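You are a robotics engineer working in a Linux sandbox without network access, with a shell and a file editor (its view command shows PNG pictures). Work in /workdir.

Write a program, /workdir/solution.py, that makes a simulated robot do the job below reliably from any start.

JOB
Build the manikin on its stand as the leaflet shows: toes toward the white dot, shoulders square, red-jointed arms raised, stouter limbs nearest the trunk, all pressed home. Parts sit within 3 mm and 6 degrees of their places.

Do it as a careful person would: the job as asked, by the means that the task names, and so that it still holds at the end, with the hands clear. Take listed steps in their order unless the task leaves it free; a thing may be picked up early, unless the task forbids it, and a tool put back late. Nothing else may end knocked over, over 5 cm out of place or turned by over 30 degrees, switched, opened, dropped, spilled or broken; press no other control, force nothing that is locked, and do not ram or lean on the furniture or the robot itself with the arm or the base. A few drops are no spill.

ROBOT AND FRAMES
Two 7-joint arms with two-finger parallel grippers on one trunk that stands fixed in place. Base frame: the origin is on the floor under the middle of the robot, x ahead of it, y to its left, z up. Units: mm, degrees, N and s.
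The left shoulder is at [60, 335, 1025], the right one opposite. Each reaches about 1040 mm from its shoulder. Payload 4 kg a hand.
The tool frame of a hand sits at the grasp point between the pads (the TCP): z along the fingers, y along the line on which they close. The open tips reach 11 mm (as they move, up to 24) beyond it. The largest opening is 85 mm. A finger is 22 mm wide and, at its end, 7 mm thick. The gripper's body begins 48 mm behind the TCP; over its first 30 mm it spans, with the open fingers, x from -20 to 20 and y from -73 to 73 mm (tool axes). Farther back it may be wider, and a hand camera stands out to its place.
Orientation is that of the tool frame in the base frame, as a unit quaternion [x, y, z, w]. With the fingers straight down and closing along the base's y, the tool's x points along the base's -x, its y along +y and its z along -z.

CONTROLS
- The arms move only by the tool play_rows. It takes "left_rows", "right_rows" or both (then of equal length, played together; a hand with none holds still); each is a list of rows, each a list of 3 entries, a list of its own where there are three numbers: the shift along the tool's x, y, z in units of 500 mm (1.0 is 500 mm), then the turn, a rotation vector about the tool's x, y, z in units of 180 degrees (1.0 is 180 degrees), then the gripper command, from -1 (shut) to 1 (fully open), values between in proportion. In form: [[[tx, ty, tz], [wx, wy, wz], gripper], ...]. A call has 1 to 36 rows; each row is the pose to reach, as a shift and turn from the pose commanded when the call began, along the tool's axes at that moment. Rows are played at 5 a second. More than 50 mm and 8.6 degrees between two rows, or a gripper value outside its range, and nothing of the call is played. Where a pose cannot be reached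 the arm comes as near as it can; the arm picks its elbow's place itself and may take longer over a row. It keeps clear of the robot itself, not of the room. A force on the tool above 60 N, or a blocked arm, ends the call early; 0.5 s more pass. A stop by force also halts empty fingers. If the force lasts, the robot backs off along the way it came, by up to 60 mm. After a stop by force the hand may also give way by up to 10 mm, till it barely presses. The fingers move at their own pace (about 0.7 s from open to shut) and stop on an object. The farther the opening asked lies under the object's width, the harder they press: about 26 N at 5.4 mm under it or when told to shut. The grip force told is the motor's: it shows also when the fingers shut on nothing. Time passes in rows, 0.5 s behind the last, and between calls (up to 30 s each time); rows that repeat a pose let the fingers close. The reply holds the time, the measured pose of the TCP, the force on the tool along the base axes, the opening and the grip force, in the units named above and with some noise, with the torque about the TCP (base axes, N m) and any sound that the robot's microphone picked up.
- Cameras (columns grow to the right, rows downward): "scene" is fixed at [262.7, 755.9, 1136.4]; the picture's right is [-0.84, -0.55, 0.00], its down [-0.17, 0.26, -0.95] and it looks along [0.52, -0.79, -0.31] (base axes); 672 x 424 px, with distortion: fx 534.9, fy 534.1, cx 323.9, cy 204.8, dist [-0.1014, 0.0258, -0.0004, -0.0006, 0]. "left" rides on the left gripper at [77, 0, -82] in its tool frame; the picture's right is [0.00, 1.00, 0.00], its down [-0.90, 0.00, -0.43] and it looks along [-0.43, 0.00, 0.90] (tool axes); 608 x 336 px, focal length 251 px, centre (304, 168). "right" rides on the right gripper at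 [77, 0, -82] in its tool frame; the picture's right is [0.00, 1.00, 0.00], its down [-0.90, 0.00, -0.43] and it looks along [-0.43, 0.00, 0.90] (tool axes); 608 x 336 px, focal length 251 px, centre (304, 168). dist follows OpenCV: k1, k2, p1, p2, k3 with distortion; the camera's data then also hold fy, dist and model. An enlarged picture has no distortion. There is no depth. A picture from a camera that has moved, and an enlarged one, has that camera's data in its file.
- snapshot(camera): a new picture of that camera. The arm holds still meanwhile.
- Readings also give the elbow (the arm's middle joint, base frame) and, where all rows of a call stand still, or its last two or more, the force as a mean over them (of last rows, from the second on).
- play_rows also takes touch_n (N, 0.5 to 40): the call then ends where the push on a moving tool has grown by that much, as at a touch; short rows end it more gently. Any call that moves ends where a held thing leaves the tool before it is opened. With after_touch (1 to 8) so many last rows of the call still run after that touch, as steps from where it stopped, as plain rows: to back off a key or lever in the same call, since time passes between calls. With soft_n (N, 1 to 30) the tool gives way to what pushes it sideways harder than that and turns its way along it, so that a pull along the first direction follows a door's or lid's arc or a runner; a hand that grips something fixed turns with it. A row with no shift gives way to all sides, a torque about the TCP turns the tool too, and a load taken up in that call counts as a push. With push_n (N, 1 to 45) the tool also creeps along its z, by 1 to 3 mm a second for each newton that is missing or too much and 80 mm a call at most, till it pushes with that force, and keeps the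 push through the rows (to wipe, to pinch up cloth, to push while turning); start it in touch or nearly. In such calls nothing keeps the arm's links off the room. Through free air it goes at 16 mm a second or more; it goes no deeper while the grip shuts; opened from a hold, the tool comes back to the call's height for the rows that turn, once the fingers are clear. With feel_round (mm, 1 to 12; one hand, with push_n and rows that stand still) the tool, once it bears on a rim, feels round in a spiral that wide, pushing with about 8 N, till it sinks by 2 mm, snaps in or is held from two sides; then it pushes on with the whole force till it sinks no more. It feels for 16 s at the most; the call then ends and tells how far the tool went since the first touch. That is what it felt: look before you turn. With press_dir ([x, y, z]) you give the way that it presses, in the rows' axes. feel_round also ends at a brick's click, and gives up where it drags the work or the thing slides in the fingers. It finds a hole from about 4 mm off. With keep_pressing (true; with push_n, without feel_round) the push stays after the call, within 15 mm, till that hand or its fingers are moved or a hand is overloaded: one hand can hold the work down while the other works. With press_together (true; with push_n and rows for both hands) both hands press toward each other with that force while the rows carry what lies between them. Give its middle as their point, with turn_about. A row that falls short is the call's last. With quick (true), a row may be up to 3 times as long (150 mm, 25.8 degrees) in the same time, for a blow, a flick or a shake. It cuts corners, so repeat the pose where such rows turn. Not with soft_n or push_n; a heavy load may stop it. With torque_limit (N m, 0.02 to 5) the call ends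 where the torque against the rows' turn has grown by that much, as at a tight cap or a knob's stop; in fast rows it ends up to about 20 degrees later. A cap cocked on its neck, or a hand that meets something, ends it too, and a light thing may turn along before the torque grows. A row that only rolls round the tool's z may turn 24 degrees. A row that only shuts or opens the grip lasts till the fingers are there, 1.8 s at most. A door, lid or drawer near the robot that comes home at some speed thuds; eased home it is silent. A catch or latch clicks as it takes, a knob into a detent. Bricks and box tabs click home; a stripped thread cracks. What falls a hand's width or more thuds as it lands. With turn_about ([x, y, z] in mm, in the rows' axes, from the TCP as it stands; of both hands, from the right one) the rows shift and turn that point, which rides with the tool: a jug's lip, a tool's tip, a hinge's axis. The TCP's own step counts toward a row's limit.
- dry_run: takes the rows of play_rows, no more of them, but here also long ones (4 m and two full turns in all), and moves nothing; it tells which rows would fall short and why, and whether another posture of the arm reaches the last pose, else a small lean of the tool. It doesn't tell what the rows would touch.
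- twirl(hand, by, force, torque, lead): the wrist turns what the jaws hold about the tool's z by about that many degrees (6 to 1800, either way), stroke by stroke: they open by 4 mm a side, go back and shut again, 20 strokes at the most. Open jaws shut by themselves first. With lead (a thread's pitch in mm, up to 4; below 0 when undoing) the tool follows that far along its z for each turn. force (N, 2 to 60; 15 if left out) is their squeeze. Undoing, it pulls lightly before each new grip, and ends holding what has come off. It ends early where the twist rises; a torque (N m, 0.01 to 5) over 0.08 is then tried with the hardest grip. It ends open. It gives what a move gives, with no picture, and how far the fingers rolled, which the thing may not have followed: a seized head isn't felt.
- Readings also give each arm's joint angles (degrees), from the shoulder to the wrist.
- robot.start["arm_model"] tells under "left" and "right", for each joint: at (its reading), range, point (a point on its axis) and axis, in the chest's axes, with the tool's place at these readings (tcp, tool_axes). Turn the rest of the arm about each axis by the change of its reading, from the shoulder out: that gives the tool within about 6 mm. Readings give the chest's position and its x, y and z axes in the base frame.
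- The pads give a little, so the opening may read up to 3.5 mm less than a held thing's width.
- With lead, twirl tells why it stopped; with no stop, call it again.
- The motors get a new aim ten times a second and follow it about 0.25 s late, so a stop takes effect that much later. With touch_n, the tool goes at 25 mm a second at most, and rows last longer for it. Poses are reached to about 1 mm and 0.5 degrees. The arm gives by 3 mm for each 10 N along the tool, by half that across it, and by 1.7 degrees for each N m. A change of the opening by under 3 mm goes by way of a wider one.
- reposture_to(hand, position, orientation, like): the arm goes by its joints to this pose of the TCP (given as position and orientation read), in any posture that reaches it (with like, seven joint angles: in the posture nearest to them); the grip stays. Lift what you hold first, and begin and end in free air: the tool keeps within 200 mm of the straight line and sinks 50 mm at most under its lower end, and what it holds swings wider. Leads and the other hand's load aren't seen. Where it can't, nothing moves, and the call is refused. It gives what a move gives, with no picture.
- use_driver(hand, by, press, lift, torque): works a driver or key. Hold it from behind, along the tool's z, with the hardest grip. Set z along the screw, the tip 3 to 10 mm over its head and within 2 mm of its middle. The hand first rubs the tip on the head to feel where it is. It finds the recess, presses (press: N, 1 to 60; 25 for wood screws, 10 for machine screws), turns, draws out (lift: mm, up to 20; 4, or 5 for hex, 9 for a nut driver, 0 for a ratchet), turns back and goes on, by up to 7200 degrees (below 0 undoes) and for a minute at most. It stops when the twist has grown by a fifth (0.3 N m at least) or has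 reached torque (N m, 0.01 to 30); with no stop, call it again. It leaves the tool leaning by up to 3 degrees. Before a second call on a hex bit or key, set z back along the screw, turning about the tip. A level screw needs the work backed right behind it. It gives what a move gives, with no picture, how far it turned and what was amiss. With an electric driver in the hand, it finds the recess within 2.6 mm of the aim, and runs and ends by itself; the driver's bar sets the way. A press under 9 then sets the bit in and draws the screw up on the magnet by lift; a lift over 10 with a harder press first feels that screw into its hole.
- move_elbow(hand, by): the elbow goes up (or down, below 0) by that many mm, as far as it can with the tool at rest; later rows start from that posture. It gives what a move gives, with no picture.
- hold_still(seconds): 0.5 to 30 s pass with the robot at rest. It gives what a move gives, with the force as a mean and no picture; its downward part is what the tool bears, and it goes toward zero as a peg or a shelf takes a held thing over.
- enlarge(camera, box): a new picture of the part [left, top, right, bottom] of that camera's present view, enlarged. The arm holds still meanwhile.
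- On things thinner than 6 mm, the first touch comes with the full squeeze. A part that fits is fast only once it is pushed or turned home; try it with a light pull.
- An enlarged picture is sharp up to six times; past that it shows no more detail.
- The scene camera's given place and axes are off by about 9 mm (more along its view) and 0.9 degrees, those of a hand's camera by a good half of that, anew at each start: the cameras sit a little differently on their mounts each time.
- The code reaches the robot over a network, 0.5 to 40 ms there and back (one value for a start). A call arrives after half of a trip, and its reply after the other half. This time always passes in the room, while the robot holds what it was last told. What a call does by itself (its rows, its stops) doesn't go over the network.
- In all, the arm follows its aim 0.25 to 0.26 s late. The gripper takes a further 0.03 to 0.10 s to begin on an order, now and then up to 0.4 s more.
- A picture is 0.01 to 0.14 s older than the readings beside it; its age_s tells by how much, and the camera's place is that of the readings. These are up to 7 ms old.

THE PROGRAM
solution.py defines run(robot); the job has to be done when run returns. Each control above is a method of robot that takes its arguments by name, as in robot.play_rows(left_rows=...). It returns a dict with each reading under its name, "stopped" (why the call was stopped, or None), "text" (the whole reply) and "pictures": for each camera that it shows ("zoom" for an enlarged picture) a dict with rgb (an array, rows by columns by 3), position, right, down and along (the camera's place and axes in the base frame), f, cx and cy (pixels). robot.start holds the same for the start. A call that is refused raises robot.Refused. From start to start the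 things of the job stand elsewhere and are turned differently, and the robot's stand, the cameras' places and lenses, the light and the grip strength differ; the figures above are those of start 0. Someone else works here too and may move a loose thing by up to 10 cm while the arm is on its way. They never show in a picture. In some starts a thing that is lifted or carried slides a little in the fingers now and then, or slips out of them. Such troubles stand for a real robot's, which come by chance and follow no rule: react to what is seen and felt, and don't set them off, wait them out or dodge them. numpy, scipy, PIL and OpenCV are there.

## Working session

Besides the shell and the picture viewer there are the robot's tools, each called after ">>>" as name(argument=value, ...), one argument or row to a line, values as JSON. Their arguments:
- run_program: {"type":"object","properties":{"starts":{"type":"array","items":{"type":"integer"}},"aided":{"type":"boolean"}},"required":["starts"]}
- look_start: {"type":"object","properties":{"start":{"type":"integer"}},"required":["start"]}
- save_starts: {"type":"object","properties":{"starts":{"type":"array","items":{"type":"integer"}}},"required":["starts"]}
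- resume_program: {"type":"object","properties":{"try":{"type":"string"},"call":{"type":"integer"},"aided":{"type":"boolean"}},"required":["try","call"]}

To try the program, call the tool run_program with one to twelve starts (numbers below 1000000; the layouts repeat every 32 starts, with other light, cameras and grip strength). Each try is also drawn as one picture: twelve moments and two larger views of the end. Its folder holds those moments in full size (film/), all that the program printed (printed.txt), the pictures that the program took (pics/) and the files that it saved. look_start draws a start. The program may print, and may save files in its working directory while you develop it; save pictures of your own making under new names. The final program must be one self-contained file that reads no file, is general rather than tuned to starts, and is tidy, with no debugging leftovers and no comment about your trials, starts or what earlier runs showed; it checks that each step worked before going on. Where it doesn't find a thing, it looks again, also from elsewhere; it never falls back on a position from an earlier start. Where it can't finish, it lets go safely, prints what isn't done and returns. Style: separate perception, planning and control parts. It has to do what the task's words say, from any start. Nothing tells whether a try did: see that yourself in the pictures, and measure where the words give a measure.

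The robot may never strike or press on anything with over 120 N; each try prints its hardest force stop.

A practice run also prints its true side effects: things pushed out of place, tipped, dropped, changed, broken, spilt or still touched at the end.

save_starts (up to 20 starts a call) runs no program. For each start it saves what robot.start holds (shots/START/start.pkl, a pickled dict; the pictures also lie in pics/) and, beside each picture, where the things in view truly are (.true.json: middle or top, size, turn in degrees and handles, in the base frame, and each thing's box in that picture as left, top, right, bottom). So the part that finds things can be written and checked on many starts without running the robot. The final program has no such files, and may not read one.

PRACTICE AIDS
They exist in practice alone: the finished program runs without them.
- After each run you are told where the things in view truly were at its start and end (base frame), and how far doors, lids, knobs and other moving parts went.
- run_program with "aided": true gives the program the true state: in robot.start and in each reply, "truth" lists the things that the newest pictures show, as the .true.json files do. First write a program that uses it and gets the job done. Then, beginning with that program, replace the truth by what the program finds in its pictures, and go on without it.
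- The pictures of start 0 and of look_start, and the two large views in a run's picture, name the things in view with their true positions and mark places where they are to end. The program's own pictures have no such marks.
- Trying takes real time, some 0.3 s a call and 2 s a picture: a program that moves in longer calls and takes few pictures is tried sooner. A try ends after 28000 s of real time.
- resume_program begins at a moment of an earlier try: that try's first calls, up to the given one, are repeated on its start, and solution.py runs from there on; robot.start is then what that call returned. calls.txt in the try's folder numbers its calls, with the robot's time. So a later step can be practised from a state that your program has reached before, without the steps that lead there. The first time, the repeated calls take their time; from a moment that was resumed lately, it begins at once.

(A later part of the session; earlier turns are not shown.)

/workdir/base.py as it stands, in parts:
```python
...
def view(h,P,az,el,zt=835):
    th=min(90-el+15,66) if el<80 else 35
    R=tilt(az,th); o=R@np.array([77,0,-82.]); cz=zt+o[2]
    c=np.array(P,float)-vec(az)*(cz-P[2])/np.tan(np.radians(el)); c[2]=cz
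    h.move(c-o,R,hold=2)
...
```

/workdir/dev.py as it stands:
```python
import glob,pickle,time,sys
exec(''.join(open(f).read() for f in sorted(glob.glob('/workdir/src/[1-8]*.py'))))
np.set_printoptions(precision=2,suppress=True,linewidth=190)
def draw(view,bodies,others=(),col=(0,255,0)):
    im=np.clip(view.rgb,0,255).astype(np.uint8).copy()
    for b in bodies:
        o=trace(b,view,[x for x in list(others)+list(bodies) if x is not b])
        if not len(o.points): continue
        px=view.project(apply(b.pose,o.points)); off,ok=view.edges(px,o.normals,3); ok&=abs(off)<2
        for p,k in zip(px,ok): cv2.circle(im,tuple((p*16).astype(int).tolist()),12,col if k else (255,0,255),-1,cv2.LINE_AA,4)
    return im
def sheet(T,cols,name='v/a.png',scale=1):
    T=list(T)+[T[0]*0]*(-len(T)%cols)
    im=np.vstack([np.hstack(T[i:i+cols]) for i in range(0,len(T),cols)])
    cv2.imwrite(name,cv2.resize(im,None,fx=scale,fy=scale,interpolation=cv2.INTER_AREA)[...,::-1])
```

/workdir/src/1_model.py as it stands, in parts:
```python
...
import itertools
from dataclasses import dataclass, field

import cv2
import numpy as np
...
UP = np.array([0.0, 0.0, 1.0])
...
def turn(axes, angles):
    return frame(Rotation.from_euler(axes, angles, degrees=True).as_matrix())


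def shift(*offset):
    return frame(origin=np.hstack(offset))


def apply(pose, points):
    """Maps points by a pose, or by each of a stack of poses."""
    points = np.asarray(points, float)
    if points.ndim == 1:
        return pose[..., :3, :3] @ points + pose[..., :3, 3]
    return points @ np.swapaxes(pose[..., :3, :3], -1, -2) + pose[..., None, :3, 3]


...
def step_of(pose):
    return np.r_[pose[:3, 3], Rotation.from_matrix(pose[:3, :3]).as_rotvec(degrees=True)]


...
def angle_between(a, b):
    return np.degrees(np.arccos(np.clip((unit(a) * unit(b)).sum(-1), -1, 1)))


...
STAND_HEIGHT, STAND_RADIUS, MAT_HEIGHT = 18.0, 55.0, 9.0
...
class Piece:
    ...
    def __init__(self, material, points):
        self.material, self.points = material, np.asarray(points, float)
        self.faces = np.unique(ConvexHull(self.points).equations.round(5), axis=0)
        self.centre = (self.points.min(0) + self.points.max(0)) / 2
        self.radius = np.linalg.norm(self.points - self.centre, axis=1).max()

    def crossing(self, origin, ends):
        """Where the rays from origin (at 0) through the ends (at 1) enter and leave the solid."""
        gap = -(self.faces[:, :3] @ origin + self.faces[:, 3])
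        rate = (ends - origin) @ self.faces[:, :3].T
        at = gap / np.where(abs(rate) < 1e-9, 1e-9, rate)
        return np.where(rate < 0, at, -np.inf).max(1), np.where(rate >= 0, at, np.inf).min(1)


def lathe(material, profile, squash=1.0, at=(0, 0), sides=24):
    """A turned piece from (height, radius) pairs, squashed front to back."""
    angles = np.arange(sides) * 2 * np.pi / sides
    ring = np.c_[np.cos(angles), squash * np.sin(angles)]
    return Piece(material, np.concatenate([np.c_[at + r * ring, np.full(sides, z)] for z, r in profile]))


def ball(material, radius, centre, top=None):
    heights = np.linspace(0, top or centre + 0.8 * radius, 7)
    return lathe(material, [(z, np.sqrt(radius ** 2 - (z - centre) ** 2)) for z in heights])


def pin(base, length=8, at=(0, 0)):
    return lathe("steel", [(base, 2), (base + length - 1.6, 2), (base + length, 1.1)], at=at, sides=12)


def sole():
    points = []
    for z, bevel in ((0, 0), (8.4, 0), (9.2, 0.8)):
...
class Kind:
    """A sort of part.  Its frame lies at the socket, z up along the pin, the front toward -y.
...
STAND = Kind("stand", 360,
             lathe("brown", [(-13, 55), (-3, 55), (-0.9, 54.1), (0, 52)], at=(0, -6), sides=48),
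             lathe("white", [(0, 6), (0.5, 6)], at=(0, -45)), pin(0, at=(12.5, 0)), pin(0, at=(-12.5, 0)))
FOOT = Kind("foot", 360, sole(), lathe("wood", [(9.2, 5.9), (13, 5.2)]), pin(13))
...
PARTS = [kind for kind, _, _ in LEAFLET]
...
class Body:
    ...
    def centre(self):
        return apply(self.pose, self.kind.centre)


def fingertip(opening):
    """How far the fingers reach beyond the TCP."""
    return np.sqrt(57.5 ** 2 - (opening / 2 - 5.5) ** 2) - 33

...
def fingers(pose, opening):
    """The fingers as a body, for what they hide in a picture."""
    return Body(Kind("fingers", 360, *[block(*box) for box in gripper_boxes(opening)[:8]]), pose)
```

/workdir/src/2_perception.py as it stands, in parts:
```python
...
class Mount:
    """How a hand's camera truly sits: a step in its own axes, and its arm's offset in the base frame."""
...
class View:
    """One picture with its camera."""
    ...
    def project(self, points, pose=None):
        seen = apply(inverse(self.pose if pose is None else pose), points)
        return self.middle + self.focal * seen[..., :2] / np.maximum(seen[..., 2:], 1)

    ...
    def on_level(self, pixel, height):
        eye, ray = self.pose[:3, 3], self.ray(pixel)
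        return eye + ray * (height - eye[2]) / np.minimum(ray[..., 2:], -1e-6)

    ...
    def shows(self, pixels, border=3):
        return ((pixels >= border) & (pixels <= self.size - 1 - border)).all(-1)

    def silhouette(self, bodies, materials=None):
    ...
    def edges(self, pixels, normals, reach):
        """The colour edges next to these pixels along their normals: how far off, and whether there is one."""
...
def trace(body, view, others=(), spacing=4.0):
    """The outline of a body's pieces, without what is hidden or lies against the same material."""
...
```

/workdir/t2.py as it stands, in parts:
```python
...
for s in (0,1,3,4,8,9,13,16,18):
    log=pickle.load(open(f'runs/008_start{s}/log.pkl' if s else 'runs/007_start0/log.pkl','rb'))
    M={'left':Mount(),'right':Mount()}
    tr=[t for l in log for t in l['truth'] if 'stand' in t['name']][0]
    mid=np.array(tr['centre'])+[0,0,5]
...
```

View /workdir/v/a.png

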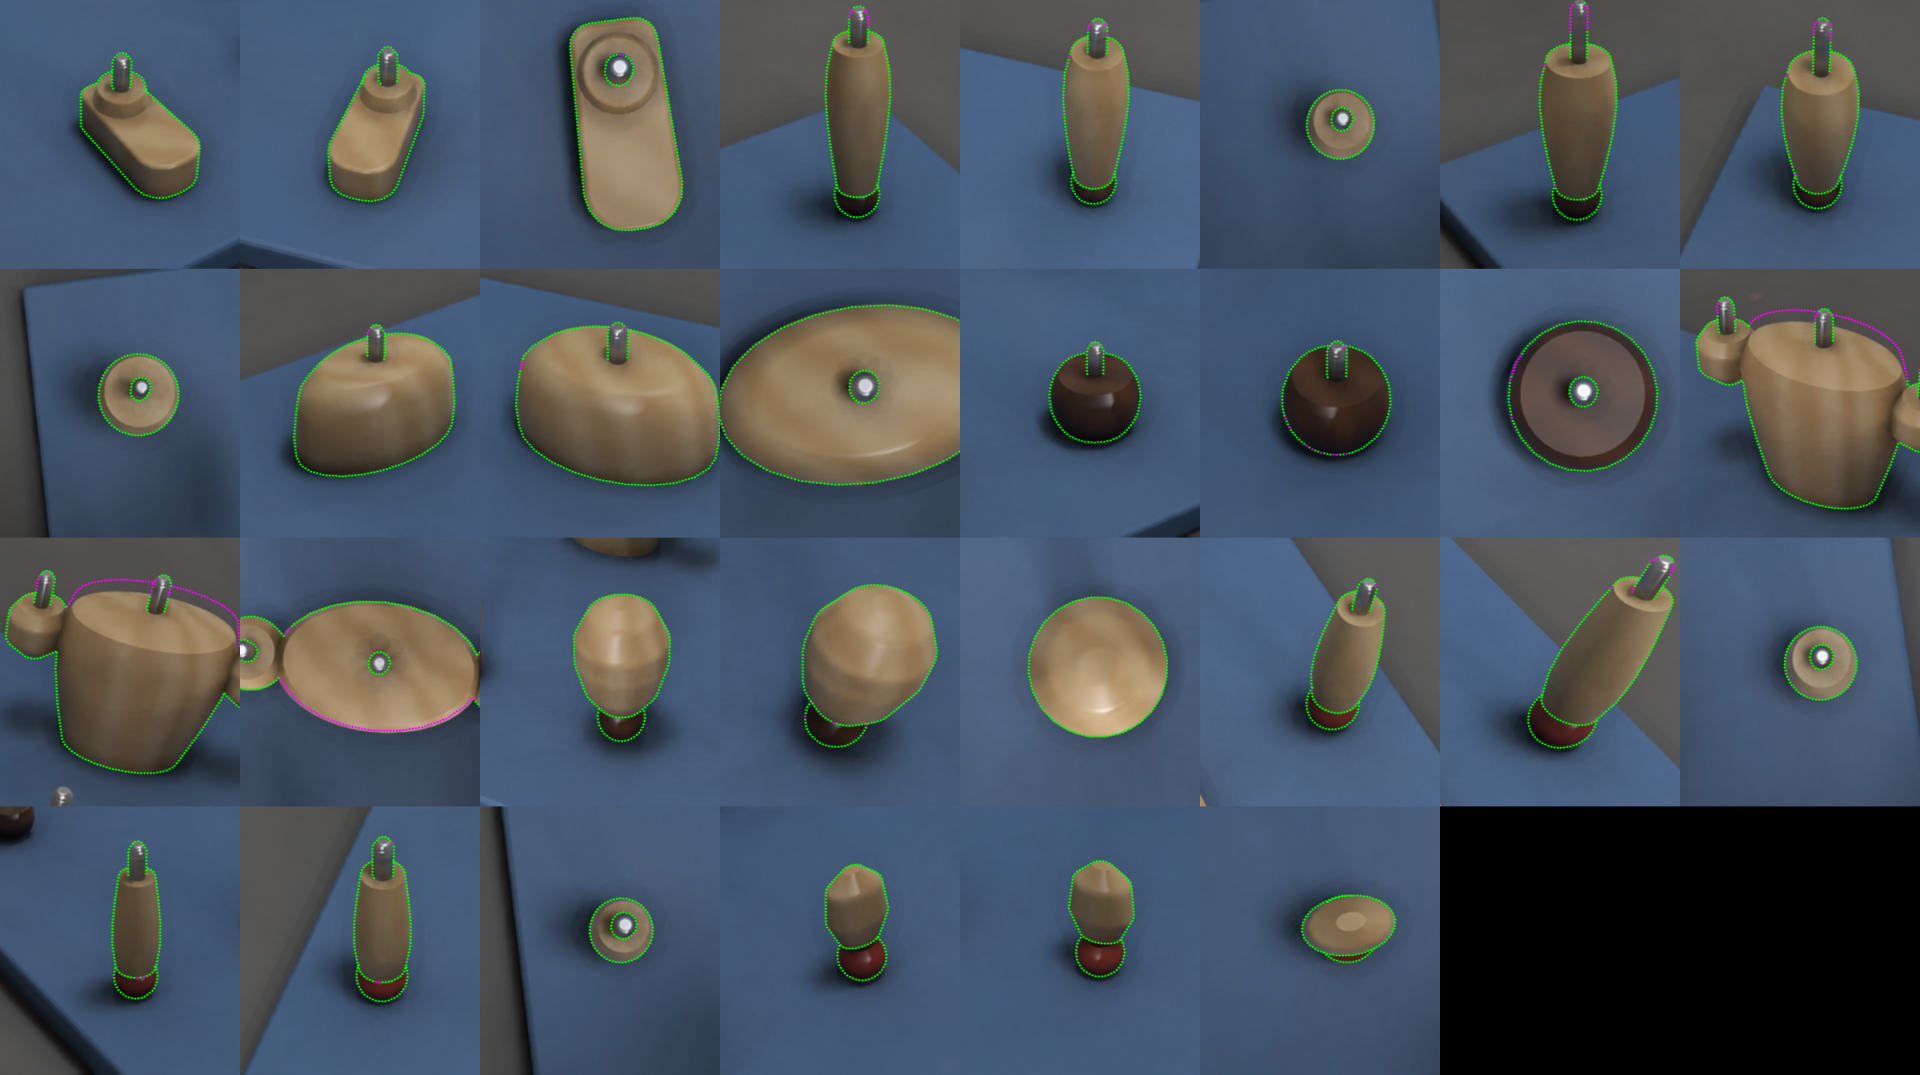

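```bash
cd /workdir; sed -i "s/for t in l\['truth'\] if/for t in (l.get('truth') or []) if/" t2.py; python t2.py
```

```text
[0.97 0.98 0.99 0.99 0.99 0.98 0.98 0.97 0.98 0.98 0.97 0.97 0.95 0.99 0.94 0.99 0.98 0.95 0.98 0.99]
[ 770.32  -33.79  756.55   -0.     -0.   -111.16] 1.54 [-3.11  3.    6.53 -0.13  0.09  0.01] [-2.11  0.08 -1.47 -0.27 -0.28 -0.63] [ 0.2  -1.2   1.16]
[ 770.29  -33.77  756.49   -0.     -0.   -111.2 ] 1.1 [-3.17  3.15  5.88 -0.07  0.1   0.02] [-2.3  -0.17 -0.81 -0.3  -0.27 -0.63] [ 0.05 -1.39  1.88] [764.7  -31.6  756.49] 16.122259855270386
1 [754. -60. 758.] [755.0, -56.0, 753.0] -92.0
1 [754. -57. 758.] [755.0, -56.0, 753.0] -92.0
[0.98 0.99 0.97 0.98 0.97 0.96 0.98 0.99 0.98 0.96 0.99 0.97]
[761.45 -56.78 756.12  -0.    -0.   -92.27] 1.93 [-1.32 -1.77 -3.16 -0.33 -0.24  0.29] [ 3.53  3.55 -7.12 -0.2   0.05 -0.54] [0.79 0.23 0.97]
[761.37 -56.51 755.69  -0.    -0.   -92.29] 0.98 [-1.64 -1.83 -2.78 -0.38 -0.22  0.36] [ 3.46  3.21 -6.27 -0.23  0.08 -0.46] [0.39 0.45 1.34] [755.38 -56.27 755.69] 9.785507440567017
3 [733. -63. 758.] [738.0, -55.0, 753.0] -90.0
3 [733. -54. 758.] [738.0, -55.0, 753.0] -90.0
[0.98 0.98 0.97 0.96 0.98 0.95 0.99 0.98 0.99 0.99 0.99 0.97]
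[743.71 -55.12 757.07  -0.    -0.   -90.02] 1.08 [ 2.58 -2.79  6.34 -0.16 -0.25  0.33] [-1.34  0.14 -0.16  0.24 -0.04 -0.45] [ 0.37 -1.04  0.6 ]
[743.66 -55.05 756.99   0.     0.   -89.96] 0.93 [ 2.84 -3.01  6.13 -0.22 -0.3   0.41] [-1.4   0.16 -0.15  0.24 -0.01 -0.52] [ 0.24 -0.89  0.67] [737.66 -55.05 756.99] 8.359795093536377
4 [745. -57. 758.] [749.0, -56.0, 753.0] -82.0
4 [739. -63. 758.] [749.0, -56.0, 753.0] -82.0
[0.98 0.99 1.   0.97 0.93 0.95 0.99 0.98 0.99 0.97 0.98 0.97]
[755.04 -55.16 756.11   0.     0.   -81.77] 1.63 [-0.44 -0.3  -3.88 -0.3  -0.23  0.03] [-1.82 -0.52 -3.72  0.23  0.25  0.07] [-0.81  0.41 -0.06]
[755.19 -55.24 755.52   0.     0.   -81.72] 0.93 [-0.13 -0.69 -3.24 -0.36 -0.29  0.04] [-2.04 -0.31 -3.84  0.27  0.3  -0.03] [-0.65  0.4  -0.55] [749.25 -56.1  755.52] 7.599061012268066
8 [739.  -6. 758.] [743.0, -2.0, 753.0] -89.0
8 [733.   9. 758.] [743.0, -2.0, 753.0] -89.0
[0.99 0.99 0.97 0.98 1.   0.97 0.98 0.98 0.98 0.96 0.96 0.96]
[749.06  -1.23 756.64   0.     0.   -89.  ] 1.25 [-1.55 -1.15  2.04 -0.13  0.2   0.74] [ 7.55 -2.49  6.41  0.3   0.12 -0.84] [0.03 0.76 0.63]
[749.11  -1.21 756.52   0.     0.   -89.03] 1.1 [-1.59 -1.29  2.   -0.16  0.21  0.81] [ 7.3  -2.49  6.33  0.31  0.18 -0.95] [-0.    0.87  0.65] [743.11  -1.31 756.52] 9.520163297653198
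9 [772.   9. 758.] [764.0, 11.0, 753.0] -122.0
9 [775.  18. 758.] [764.0, 11.0, 753.0] -122.0
[0.98 0.94 0.96 0.96 0.98 0.95 0.98 0.99 0.98 0.98 0.98 0.96]
[ 768.69    8.    756.76   -0.     -0.   -122.71] 1.25 [ 2.67  2.21 -1.65 -0.23 -0.07  0.84] [-6.11  7.72 10.61  0.72  0.03 -0.27] [-0.27 -0.07  0.39]
[ 768.69    8.08  756.78   -0.     -0.   -122.74] 1.06 [ 2.8   2.   -1.82 -0.28 -0.1   0.93] [-6.32  8.24 10.76  0.84  0.08 -0.2 ] [-0.32 -0.04  0.61] [763.65  11.33 756.78] 8.085560083389282
13 [784.  18. 758.] [774.0, 20.0, 753.0] -88.0
13 [775.  27. 758.] [774.0, 20.0, 753.0] -88.0
[0.99 0.98 0.98 0.97 0.98 0.96 0.99 0.98 0.96 0.94 0.98 0.97]
[779.66  19.38 756.79   0.     0.   -88.3 ] 1.53 [ 9.13  2.76  5.12 -0.03 -0.1   0.3 ] [ 1.6   0.66  0.83 -0.17  0.09 -0.61] [ 0.49 -0.7   0.83]
[779.63  19.4  756.71   0.     0.   -88.39] 0.93 [ 9.32  2.84  5.02 -0.03 -0.14  0.43] [ 1.77  0.31  2.17 -0.24  0.11 -0.41] [ 0.18 -0.58  1.9 ] [773.63  19.24 756.71] 8.909928560256958
16 [757.   3. 758.] [754.0, 17.0, 753.0] -124.0
16 [760.  15. 758.] [754.0, 17.0, 753.0] -124.0
[0.98 0.98 1.   0.97 1.   0.95 0.97 0.98 0.98 0.97 0.97 0.96]
[ 758.51   13.34  757.49   -0.     -0.   -124.13] 0.83 [-1.6  -2.13  2.9  -0.3  -0.17  0.59] [-2.17  0.68 -3.11 -0.34 -0.3  -0.62] [-0.13 -0.64  0.98]
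[ 758.47   13.38  757.43   -0.     -0.   -124.21] 0.74 [-1.55 -2.33  2.78 -0.36 -0.18  0.67] [-2.09  0.53 -3.26 -0.38 -0.31 -0.69] [-0.13 -0.51  1.01] [753.51  16.76 757.43] 7.8901731967926025
18 [772. -12. 758.] [756.0, -4.0, 753.0] -85.0
18 [754. -15. 758.] [756.0, -4.0, 753.0] -85.0
[0.98 0.98 1.   0.98 0.99 0.96 0.98 0.98 0.98 0.97 0.98 0.96]
[762.47  -3.74 756.98   0.     0.   -84.57] 1.19 [ 0.56  7.43  0.09 -0.23  0.55  0.76] [-1.74  3.19 -8.69  0.06 -0.31 -0.67] [0.69 0.69 0.69]
[762.6   -3.7  756.83   0.     0.   -84.59] 1.0 [ 0.34  7.18  0.1  -0.27  0.58  0.8 ] [-1.72  3.07 -8.76  0.05 -0.31 -0.69] [0.7  0.75 0.65] [756.63  -4.27 756.83] 7.229245185852051
```

```bash
cd /workdir; cat > t3.py <<'E'
from dev import *
log=pickle.load(open('runs/007_start0/log.pkl','rb'))
M={'left':Mount(np.array([-3.07,3.68,7.33,.04,.08,-.11])),'right':Mount(np.array([-2.25,.26,-1.63,-.22,-.21,-.49]),np.array([.24,-1.18,.65]))}
V=[View(l['pic'],M[l['hand']]) for l in log if l['tag']=='stand' and l['hand']!='scene']
def mk(x):
    return Kind('s',360,lathe("brown", [(x[4],x[5]),(x[6],x[7]),(x[8],x[9]),(x[10],x[11])], at=(0,x[12]), sides=48),
      lathe("white", [(x[13]-.4,x[14]),(x[13],x[14])], at=(0,x[15])), pin(0,x[17],at=(x[16], 0)), pin(0,x[17],at=(-x[16], 0)))
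x0=np.array([770.3,-33.7,758,-111.2,-13,55,-4,55,-1.2,54,0,52,-6,.5,6,-45,12.5,8]); x=x0.copy()
sig=np.array([1,1,.01,1,2,1,1,1,1,1,.1,2,1,.5,.5,1,.5,1])
P=lambda x:shift(*x[:3])@turn('z',x[3])
for reach in (8,6,5,4,3,3):
    k=mk(x); obs=[]
    for v in V:
        o=trace(Body(k,P(x)),v); px=v.project(apply(P(x),o.points)); off,ok=v.edges(px,o.normals,reach)
        idx=np.argmin(np.linalg.norm(o.points[:,None]-k.points[None],axis=2),1)
        obs.append((v,o.points[ok]-k.points[idx[ok]],idx[ok],o.normals[ok],(px+off[:,None]*o.normals)[ok],o.piece[ok]))
    def res(x):
        pts=mk(x).points
        return np.concatenate([((v.project(apply(P(x),pts[i]+d))-e)*n).sum(1) for v,d,i,n,e,_ in obs]+[(x-x0)/sig])
    r=least_squares(res,x,loss='cauchy',f_scale=.7,max_nfev=6); x=r.x; print(x,np.median(abs(r.fun)))
sheet([draw(v,[Body(mk(x),P(x))]) for v in V[:12:2]],3)
E
python t3.py
```

```text
[ 770.24  -33.9   758.08 -111.18  -12.85   54.73   -4.21   54.66   -1.98   52.81   -0.     52.     -6.04    0.7     5.99  -44.94   12.49    7.98] 0.5277425109883619
[ 770.58  -33.91  756.09 -110.92  -10.69   54.9    -2.78   54.88   -1.47   53.52   -0.49   52.17   -6.23    2.78    5.98  -45.27   12.53    9.33] 0.4145635542940361
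[ 770.51  -33.9   758.06 -110.95  -12.35   54.97   -4.59   54.82   -2.11   52.76   -0.12   52.16   -6.19    0.84    5.98  -45.21   12.5     7.49] 0.32905179142928204
[ 770.51  -33.9   758.06 -110.95  -12.35   54.97   -4.59   54.82   -2.11   52.76   -0.12   52.16   -6.19    0.84    5.98  -45.21   12.5     7.49] 0.3888320408996556
[ 770.49  -33.88  757.43 -110.95  -11.7    55.01   -4.03   54.84   -1.99   52.93   -3.76   53.92   -6.16    1.43    5.98  -45.18   12.5     8.05] 0.38580303636808655
[ 770.36  -33.84  758.02 -110.96  -12.2    55.03   -4.58   54.83   -3.44   53.91  224.59 -490.25   -6.02    0.86    5.98  -45.05   12.5     7.69] 0.3090462768040887
```

View /workdir/v/a.png

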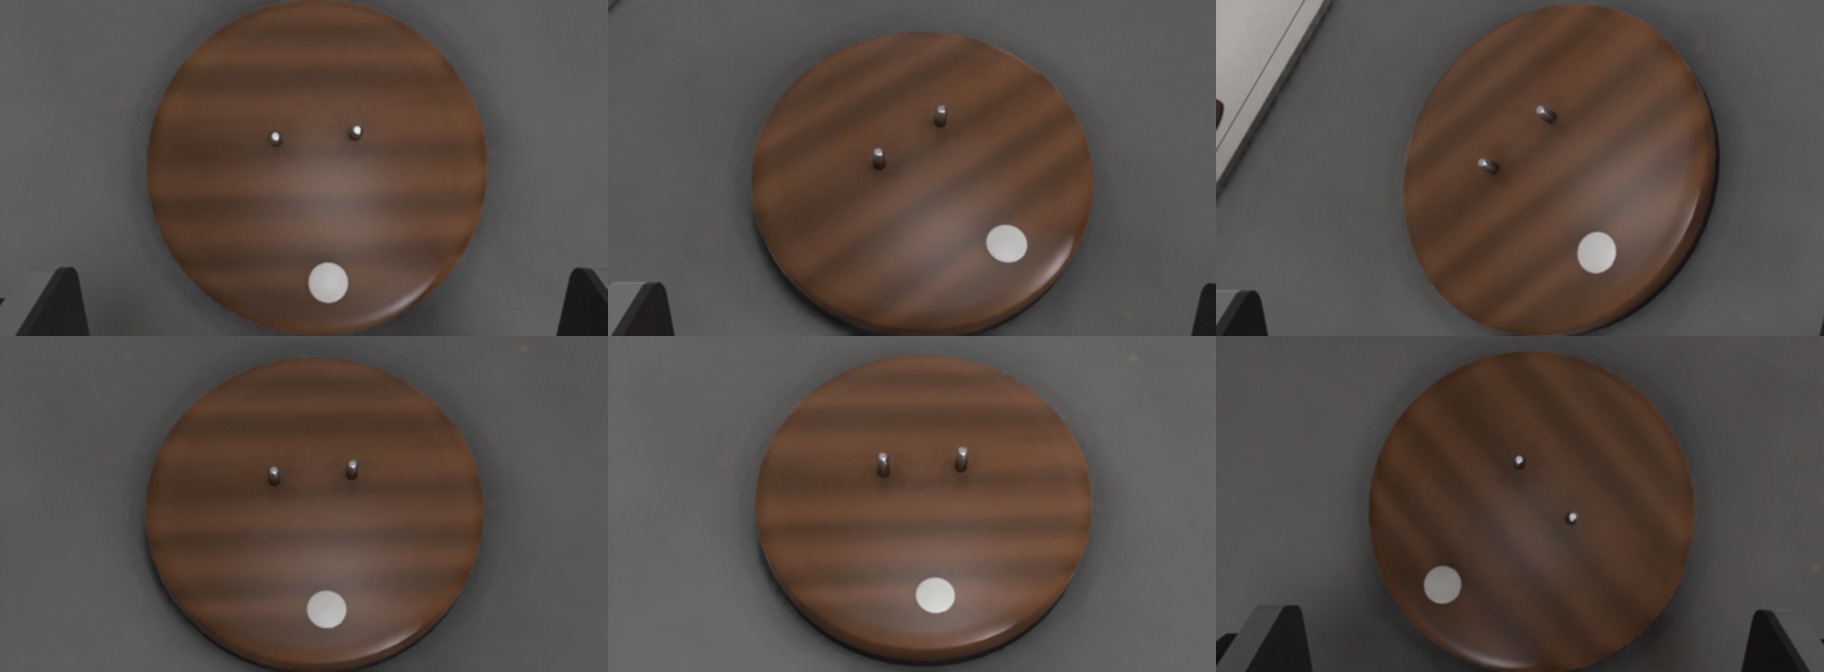

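```bash
cd /workdir; python - <<'E'
s=open('t3.py').read()
s=s.replace("-13,55,-4,55,-1.2,54,0,52,-6,.5,6","-12.3,55,-4.6,54.9,-2.1,52.8,0,50,-6,.7,6")
s=s.replace("r=least_squares(res,x,loss='cauchy',f_scale=.7,max_nfev=6)","W=1/np.sqrt(1+(res(x)/.8)**2)*.3; W[-len(x):]=1; r=least_squares(lambda x:res(x)*W,x,max_nfev=6)").replace("np.median(abs(r.fun))","np.median(abs(res(x)))").replace('(8,6,5,4,3,3)','(6,5,4,3,3,3,3,3)')
open('t3.py','w').write(s)
E
python t3.py
```

```text
[ 770.33  -33.8   758.   -111.01  -12.33   54.99   -4.58   54.85   -2.34   52.91   -0.     50.     -6.      0.81    5.98  -45.01   12.5     7.84] 0.3368382827106703
[ 770.35  -33.83  758.   -110.97  -12.31   54.99   -4.58   54.84   -2.35   52.89   -0.     50.     -6.02    0.85    5.98  -45.03   12.49    7.76] 0.3182016961037453
[ 770.36  -33.84  758.   -110.97  -12.26   55.     -4.58   54.84   -2.34   52.85    0.     50.     -6.02    0.86    5.98  -45.04   12.49    7.73] 0.31175296118583407
[ 770.35  -33.84  758.   -110.97  -12.21   55.02   -4.58   54.84   -2.34   52.86    0.     50.     -6.02    0.86    5.98  -45.04   12.49    7.71] 0.3072384989978881
[ 770.36  -33.84  758.   -110.97  -12.18   55.03   -4.58   54.84   -2.34   52.86    0.     50.     -6.02    0.86    5.98  -45.04   12.49    7.7 ] 0.3103028541409176
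[ 770.36  -33.84  758.   -110.97  -12.17   55.03   -4.58   54.84   -2.34   52.86    0.     50.     -6.02    0.86    5.98  -45.04   12.49    7.69] 0.308036590235114
[ 770.36  -33.84  758.   -110.97  -12.15   55.04   -4.58   54.83   -2.34   52.86    0.     50.     -6.02    0.86    5.98  -45.05   12.49    7.68] 0.3070468109480039
[ 770.36  -33.84  758.   -110.97  -12.15   55.04   -4.58   54.84   -2.34   52.86   -0.     50.     -6.03    0.86    5.98  -45.05   12.49    7.68] 0.3078249618409487
```

```bash
cd /workdir; python - <<'E'
s=open('src/1_model.py').read()
s=s.replace('[(-13, 55), (-3, 55), (-0.9, 54.1), (0, 52)]','[(-12.1, 55), (-4.6, 54.9), (-2.3, 52.9), (0, 50)]').replace('[(0, 6), (0.5, 6)]','[(0.4, 6), (0.85, 6)]')
open('src/1_model.py','w').write(s)
E
python t2.py | grep -v '^\[0\|^[0-9]\|^\[1'
```

```text
[ 770.32  -33.75  757.85   -0.     -0.   -110.98] 0.48 [-3.08  3.35  7.17 -0.04  0.08 -0.09] [-2.15  0.24 -1.43 -0.21 -0.24 -0.53] [ 0.19 -1.09  0.59]
[ 770.3   -33.75  757.89   -0.     -0.   -110.99] 0.45 [-3.17  3.37  7.16 -0.04  0.1  -0.09] [-2.1   0.17 -1.45 -0.23 -0.25 -0.52] [ 0.17 -1.09  0.62] [764.7  -31.61 757.89] 15.613751411437988
[761.74 -56.67 757.95  -0.    -0.   -92.29] 0.58 [-1.85 -1.7  -2.69 -0.27 -0.2  -0.03] [ 4.12  3.57 -6.58 -0.14  0.02 -0.17] [0.74 0.57 0.96]
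[761.66 -56.65 758.04  -0.    -0.   -92.26] 0.5 [-1.76 -1.74 -2.8  -0.28 -0.21 -0.01] [ 4.08  3.63 -6.63 -0.14  0.02 -0.19] [0.72 0.58 1.  ] [755.67 -56.41 758.04] 7.6175079345703125
[743.77 -55.15 758.2   -0.    -0.   -90.04] 0.57 [ 2.35 -2.32  7.59 -0.06 -0.21  0.06] [-1.19  0.26  1.16  0.28 -0.04 -0.16] [ 0.26 -1.    0.62]
[743.77 -55.1  758.21   0.     0.   -90.  ] 0.49 [ 2.6  -2.44  7.57 -0.09 -0.27  0.1 ] [-1.28  0.41  1.28  0.31 -0.01 -0.17] [ 0.2  -0.96  0.68] [737.77 -55.1  758.21] 8.855857133865356
[755.38 -54.98 757.87   0.     0.   -81.73] 0.59 [-0.93 -0.48 -3.29 -0.29 -0.21 -0.43] [-1.78 -0.2  -2.54  0.3   0.26  0.26] [-0.52  0.6   0.51]
[755.29 -54.97 757.94   0.     0.   -81.69] 0.52 [-0.83 -0.54 -3.38 -0.31 -0.23 -0.43] [-1.98  0.12 -2.51  0.37  0.3   0.23] [-0.59  0.62  0.56] [749.36 -55.83 757.94] 8.631688117980957
[749.14  -1.25 757.75   0.     0.   -88.99] 0.61 [-1.61 -0.98  3.32 -0.09  0.21  0.45] [ 7.49 -1.99  7.75  0.43  0.13 -0.5 ] [-0.07  0.66  0.58]
[749.18  -1.29 757.73   0.     0.   -89.04] 0.56 [-1.71 -0.97  3.4  -0.09  0.23  0.45] [ 7.26 -1.83  7.73  0.46  0.19 -0.5 ] [-0.05  0.67  0.55] [743.18  -1.39 757.73] 8.028617858886719
[ 768.73    7.95  758.03   -0.     -0.   -122.26] 0.73 [ 2.66  2.33 -0.43 -0.19 -0.06  0.53] [-6.36  8.29 11.95  0.86  0.08 -0.04] [-0.24 -0.27  0.54]
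[ 768.72    7.98  758.08   -0.     -0.   -122.24] 0.7 [ 2.74  2.28 -0.45 -0.2  -0.07  0.54] [-6.43  8.54 12.16  0.91  0.1   0.05] [-0.34 -0.29  0.69] [763.65  11.18 758.08] 8.038072109222412
[779.74  19.31 757.92   0.     0.   -88.45] 0.57 [ 9.06  3.2   6.37  0.07 -0.09  0.19] [ 2.06  0.7   1.67 -0.1   0.08 -0.12] [ 0.16 -0.67  0.38]
[779.7   19.34 757.99   0.     0.   -88.46] 0.48 [ 9.21  3.29  6.33  0.08 -0.13  0.2 ] [ 1.98  0.72  1.61 -0.1   0.09 -0.14] [ 0.17 -0.62  0.39] [773.7   19.18 757.99] 8.727360963821411
[ 758.7    13.33  758.54   -0.     -0.   -123.82] 0.38 [-1.68 -1.91  4.28 -0.24 -0.17  0.33] [-2.2   0.83 -1.71 -0.31 -0.27 -0.34] [-0.07 -0.67  1.02]
[ 758.66   13.33  758.59   -0.     -0.   -123.83] 0.36 [-1.63 -1.98  4.26 -0.26 -0.17  0.34] [-2.11  0.7  -1.76 -0.34 -0.29 -0.38] [-0.08 -0.64  1.03] [753.68  16.67 758.59] 7.679687976837158
[762.59  -3.74 758.03   0.     0.   -84.71] 0.65 [ 0.5   7.57  1.47 -0.19  0.55  0.58] [-1.78  3.28 -7.2   0.12 -0.29 -0.34] [0.57 0.63 0.73]
[762.69  -3.79 757.99   0.     0.   -84.72] 0.52 [ 0.33  7.5   1.59 -0.19  0.58  0.5 ] [-1.71  3.32 -7.09  0.14 -0.3  -0.29] [0.56 0.56 0.72] [756.72  -4.35 757.99] 8.21829891204834
```

```bash
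cd /workdir; python - <<'E'
s=open('src/1_model.py').read()
s=s.replace('''        self.radius = np.linalg.norm(self.points - self.centre, axis=1).max()


STAND''','''        self.radius = np.linalg.norm(self.points - self.centre, axis=1).max()

    @cached_property
    def rests(self):
        """The orientations in which it lies still on a level surface, upright first."""
        turned = [piece for piece in self.pieces if piece.material != "steel"]
        weight = np.average([piece.centre for piece in turned], 0, [ConvexHull(piece.points).volume for piece in turned])

        def height(pose):
            return -apply(pose, self.points - weight)[:, 2].min()

        nudges = [turn(axis, angle) for axis in "xy" for angle in (-3, 3, -9, 9)]
        tips = [turn("x", a) for a in range(20, 341 if self.period == 360 else 181)]
        tips += [turn("y", a) for a in (90, -90) if self.period == 360]
        rests = [np.eye(4)]
        for pose in sorted(tips, key=height):
            if (all(height(nudge @ pose) > height(pose) - 0.03 for nudge in nudges)
                    and all(angle_between(pose[2, :3], rest[2, :3]) > 25 for rest in rests)):
                rests.append(pose)
        return rests

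    def set_down(self, orientation, spot):
        """Its pose when it rests in that orientation with its middle above the spot."""
        middle = apply(orientation, self.centre)
        return shift(spot - np.r_[middle[:2], apply(orientation, self.points)[:, 2].min()]) @ orientation


STAND''').replace("from dataclasses import dataclass, field\n","from dataclasses import dataclass, field\nfrom functools import cached_property\n")
s=s.replace('''        return apply(self.pose, self.kind.centre)
''','''        return apply(self.pose, self.kind.centre)

    @property
    def upright(self):
        return angle_between(self.pose[:3, 2], UP) < 8
''')
open('src/1_model.py','w').write(s)
E
cat >> src/3_finding.py <<'E'
@dataclass
class Patch:
    """A patch of wood colour in a view, and the spot of the table or mat under it."""
    mask: np.ndarray
    pixel: np.ndarray
    spot: np.ndarray
    whole: bool


def patches(view, table, known):
    """The patches of wood colour, of a part's size, that the known bodies don't explain."""
    scale = view.scale(view.on_level(view.size / 2, table))
    window = np.ones((int(50 * scale) | 1,) * 2, np.uint8)
    ground = cv2.morphologyEx(cv2.medianBlur(view.warmth, 5), cv2.MORPH_OPEN, window)
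    rise = view.warmth - ground
    wood = (rise > 0.22 + 0.35 * np.clip(-ground, 0, 1)) | (view.rgb[..., :2].min(2) > 245)
    wood &= ~cv2.dilate(view.silhouette(known).astype(np.uint8), np.ones((3, 3), np.uint8), iterations=int(scale) + 1).astype(bool)
    count, labels, boxes, middles = cv2.connectedComponentsWithStats(
        cv2.morphologyEx(wood.astype(np.uint8), cv2.MORPH_OPEN, np.ones((3, 3), np.uint8)))
    for label in range(1, count):
        mask, (left, top, width, height, area) = labels == label, boxes[label]
        level = table + MAT_HEIGHT * (np.median(ground[mask]) < -0.4)
        spot = view.on_level(middles[label], level + 12) - 12 * UP
        if 45 < area / view.scale(spot) ** 2 < 4000 and np.percentile(view.warmth[mask], 85) > 0.25:
            whole = view.shows(np.array([[left, top], [left + width, top + height]]), 2).all()
            yield Patch(mask, middles[label], spot, whole)


def overlap(body, view, patch, hidden):
    """How well a body's silhouette covers a patch, and its pose slid along the ground to where it does so best."""
    rows, columns = np.nonzero(patch.mask)
    corner = np.array([columns.min(), rows.min()]) - 30
    size = np.array([columns.max(), rows.max()]) + 30 - corner
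    drawn = np.zeros(size[::-1], np.uint8)
    for piece in body.kind.pieces[::-1]:
        hull = cv2.convexHull(((view.project(apply(body.pose, piece.points)) - corner) * 8).astype(np.int32))
        cv2.fillConvexPoly(drawn, hull, 1 if piece.material == "steel" else 2, shift=3)
    moments = cv2.moments((drawn == 2).astype(np.uint8))
    middle = np.array([moments["m10"], moments["m01"]]) / max(moments["m00"], 1)
    move = (patch.pixel - corner - middle).round().astype(int)
    covered = np.roll(drawn, move[::-1], (0, 1))[rows - corner[1], columns - corner[0]]
    both = (covered == 2).sum()
    slide = view.on_level(patch.pixel, body.centre[2]) - view.on_level(middle + corner, body.centre[2])
    return both / (moments["m00"] + (covered == 0).sum()), shift(slide) @ body.pose


def ball_colour_fits(body, view):
    """Whether the joint ball, where it shows, is as red or as dark as this kind's."""
    first = body.kind.pieces[0]
    shown = view.silhouette([body], [first.material]) & ~view.silhouette([body], ["wood", "steel"])
    shown = cv2.erode(shown.astype(np.uint8), np.ones((3, 3), np.uint8)) > 0
    if first.material == "wood" or shown.sum() < 12:
        return True
    return np.median(view.yellowness[shown]) < 0.02


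def identify(view, patch, others):
    """The part, standing or lying, that explains a patch best; None where none does."""
    guesses = []
    for kind in PARTS:
        for rest in kind.rests:
            period = kind.period if rest is kind.rests[0] else 360
            tried = []
            for heading in range(0, max(period, 1), 15):
                body = Body(kind, kind.set_down(turn("z", heading) @ rest, patch.spot))
                body.pose = shift(view.on_level(patch.pixel, body.centre[2]) - body.centre) @ body.pose
                tried.append((*overlap(body, view, patch, others), kind))
            guesses += sorted(tried, key=lambda guess: -guess[0])[:1 + (kind.period == 360)]
    guesses.sort(key=lambda guess: -guess[0])
    results = []
    for share, pose, kind in guesses[:5]:
        if share > max(0.5, guesses[0][0] - 0.12):
            body = Body(kind, pose)
            lean = 0 if body.upright else 3
            found = fit(body, [view], [1, 1, 0.3, lean, lean, 6 if kind.period or lean else 0], others)
            if found.good and ball_colour_fits(found.body, view):
                results.append((found.support[0] + overlap(found.body, view, patch, others)[0], found.body))
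    return max(results, key=lambda result: result[0], default=(0, None))


E
cat > t4.py <<'E'
from dev import *
for k in PARTS: print(k.name,[step_of(r)[3:].round() for r in k.rests])
cal=pickle.load(open('cal.pkl','rb')); T=[]
for s in (1,3,4,8,9,13,16,18):
    log=pickle.load(open(f'runs/008_start{s}/log.pkl','rb')); M={k:Mount(*v) for k,v in cal[s][0].items()}; st=Body(STAND,cal[s][1])
    for l in log:
        if l['tag'] in('matB',):
            v=View(l['pic'],M[l['hand']]); known=[st,fingers(v.tool,85)]; t=time.time(); B=[]; o=[]
            for p in patches(v,740,known):
                if not p.whole: o.append('cut'); continue
                sc,b=identify(v,p,known)
                if b is None: o.append(f'NONE{p.spot.round()}'); continue
                tr=min((x for x in l['truth']),key=lambda x:np.linalg.norm(np.array(x['centre'][:2])-b.centre[:2]))
                e=np.linalg.norm(np.array(tr['centre'][:2])-b.centre[:2])
                o.append(f"{b.kind.name[:5]}{'' if b.upright else ' LYING'} {sc:.2f}"+('' if tr['name'][8:]==b.kind.name and e<1.6 else f" ?{tr['name'][8:]} {e:.1f}")); B.append(b)
            print(s,l['hand'][0],round(time.time()-t),o); T.append(draw(v,B))
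sheet(T,4,scale=.8)
E
python t4.py
```

```text
foot [array([0., 0., 0.]), array([151.,   0.,   0.]), array([-119.,   -0.,   -0.]), array([-90.,  -0.,  -0.]), array([90.,  0.,  0.])]
shin [array([0., 0., 0.])]
thigh [array([0., 0., 0.])]
hip block [array([0., 0., 0.]), array([98.,  0.,  0.])]
waist ball [array([0., 0., 0.]), array([58.,  0.,  0.]), array([120.,   0.,   0.]), array([180.,   0.,   0.])]
chest [array([0., 0., 0.]), array([82.,  0.,  0.])]
head [array([0., 0., 0.]), array([152.,   0.,   0.]), array([180.,   0.,   0.])]
upper arm [array([0., 0., 0.])]
forearm [array([0., 0., 0.])]
hand [array([0., 0., 0.]), array([94.,  0.,  0.]), array([180.,   0.,   0.])]
1 l 13 ['shin 1.83 ?shin 10.3', 'hip b 1.96', 'thigh 1.88', 'upper 1.86 ?upper arm 8.5', 'foot 1.97', 'hand 1.97', 'waist 1.97', 'forea 1.94']
1 r 12 ['shin 1.87', 'chest 1.77 ?chest 8.6', 'thigh 1.88', 'foot 1.93', 'hand 1.97 ?foot 50.0', 'upper 1.97', 'head 1.98', 'forea 1.93']
3 l 15 ['cut', 'shin 1.59 ?shin 10.1', 'hip b 1.72 ?hip block 8.7', 'upper 1.76 ?upper arm 8.6', 'thigh 1.69 ?thigh 7.2', 'cut', 'foot 1.90 ?foot 7.7', 'hand 1.92 ?hand 6.2', 'waist LYING 1.94 ?waist ball 2.8', 'forea 1.78 ?forearm 4.6', 'cut']
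3 r 9 ['shin 1.87 ?shin 1.9', 'chest 1.61 ?chest 7.9', 'thigh 1.86', 'upper 1.96', 'foot 1.96', 'head 1.96', 'hand 1.95 ?upper arm 49.3', 'forea 1.95']
4 l 10 ['shin 1.86 ?shin 10.0', 'hip b 1.73 ?hip block 8.5', 'thigh 1.77 ?thigh 7.2', 'upper 1.83 ?upper arm 8.5', 'foot LYING 1.93 ?foot 2.4', 'hand 1.89 ?hand 6.2', 'waist LYING 1.97', 'cut']
4 r 11 ['shin 1.86 ?shin 2.2', 'chest 1.72 ?chest 9.5', 'thigh 1.72 ?thigh 10.2', 'foot 1.95', 'hand 1.94 ?foot 49.4', 'upper 1.83 ?upper arm 6.5', 'head 1.80 ?head 5.8', 'forea 1.84 ?forearm 6.8']
8 l 9 ['shin 1.87 ?shin 9.3', 'hip b 1.96', 'upper 1.87 ?upper arm 7.5', 'thigh 1.89', 'foot 1.97', 'hand 1.95', 'waist 1.96', 'cut']
8 r 8 ['shin 1.85 ?shin 9.6', 'chest 1.64 ?chest 9.2', 'thigh 1.90', 'foot 1.91 ?foot 7.7', 'hand 1.90 ?foot 48.3', 'upper 1.81 ?upper arm 6.0', 'head 1.93', 'cut']
9 l 14 ['shin 1.85 ?shin 9.9', 'thigh 1.77 ?thigh 9.7', 'hip b 1.92 ?hip block 9.5', 'upper 1.83 ?upper arm 7.1', 'foot 1.81 ?foot 6.6', 'hand 1.90 ?hand 5.7', 'waist LYING 1.97 ?waist ball 2.7', 'forea 1.86 ?forearm 6.9']
9 r 10 ['shin 1.89', 'thigh 1.77 ?thigh 9.1', 'chest 1.56 ?chest 9.2', 'cut', 'upper 1.82 ?upper arm 5.7', 'head 1.90 ?head 6.0', 'hand 1.97 ?foot 50.4', 'foot 1.92 ?foot 7.3']
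13 l 10 ['shin 1.85', 'thigh 1.89', 'hip b 1.97', 'upper 1.87', 'foot 1.94', 'hand 1.95', 'waist 1.91', 'forea 1.94']
13 r 8 ['shin 1.83 ?shin 10.1', 'chest 1.94', 'foot 1.92', 'thigh 1.89', 'hand 1.95 ?upper arm 49.6', 'upper 1.94', 'head 1.98']
16 l 11 ['shin 1.91', 'thigh 1.82', 'hip b 1.98', 'upper 1.92', 'hand 1.97', 'forea 1.93', 'foot 1.97', 'waist 1.95']
16 r 9 ['shin 1.87', 'chest 1.56 ?chest 9.6', 'thigh 1.84', 'foot 1.95', 'hand 1.97 ?upper arm 50.5', 'upper 1.94', 'head 1.95', 'forea 1.93']
18 l 11 ['shin 1.85 ?shin 12.6', 'hip b 1.98', 'thigh 1.86', 'upper 1.83 ?upper arm 9.5', 'foot 1.96', 'hand 1.96 ?hand 1.6', 'waist 1.96', 'forea 1.94']
18 r 8 ['shin 1.85', 'chest 1.70 ?chest 9.3', 'thigh 1.87', 'foot 1.95', 'hand 1.96 ?upper arm 50.6', 'upper 1.95', 'head 1.96', 'cut']
```

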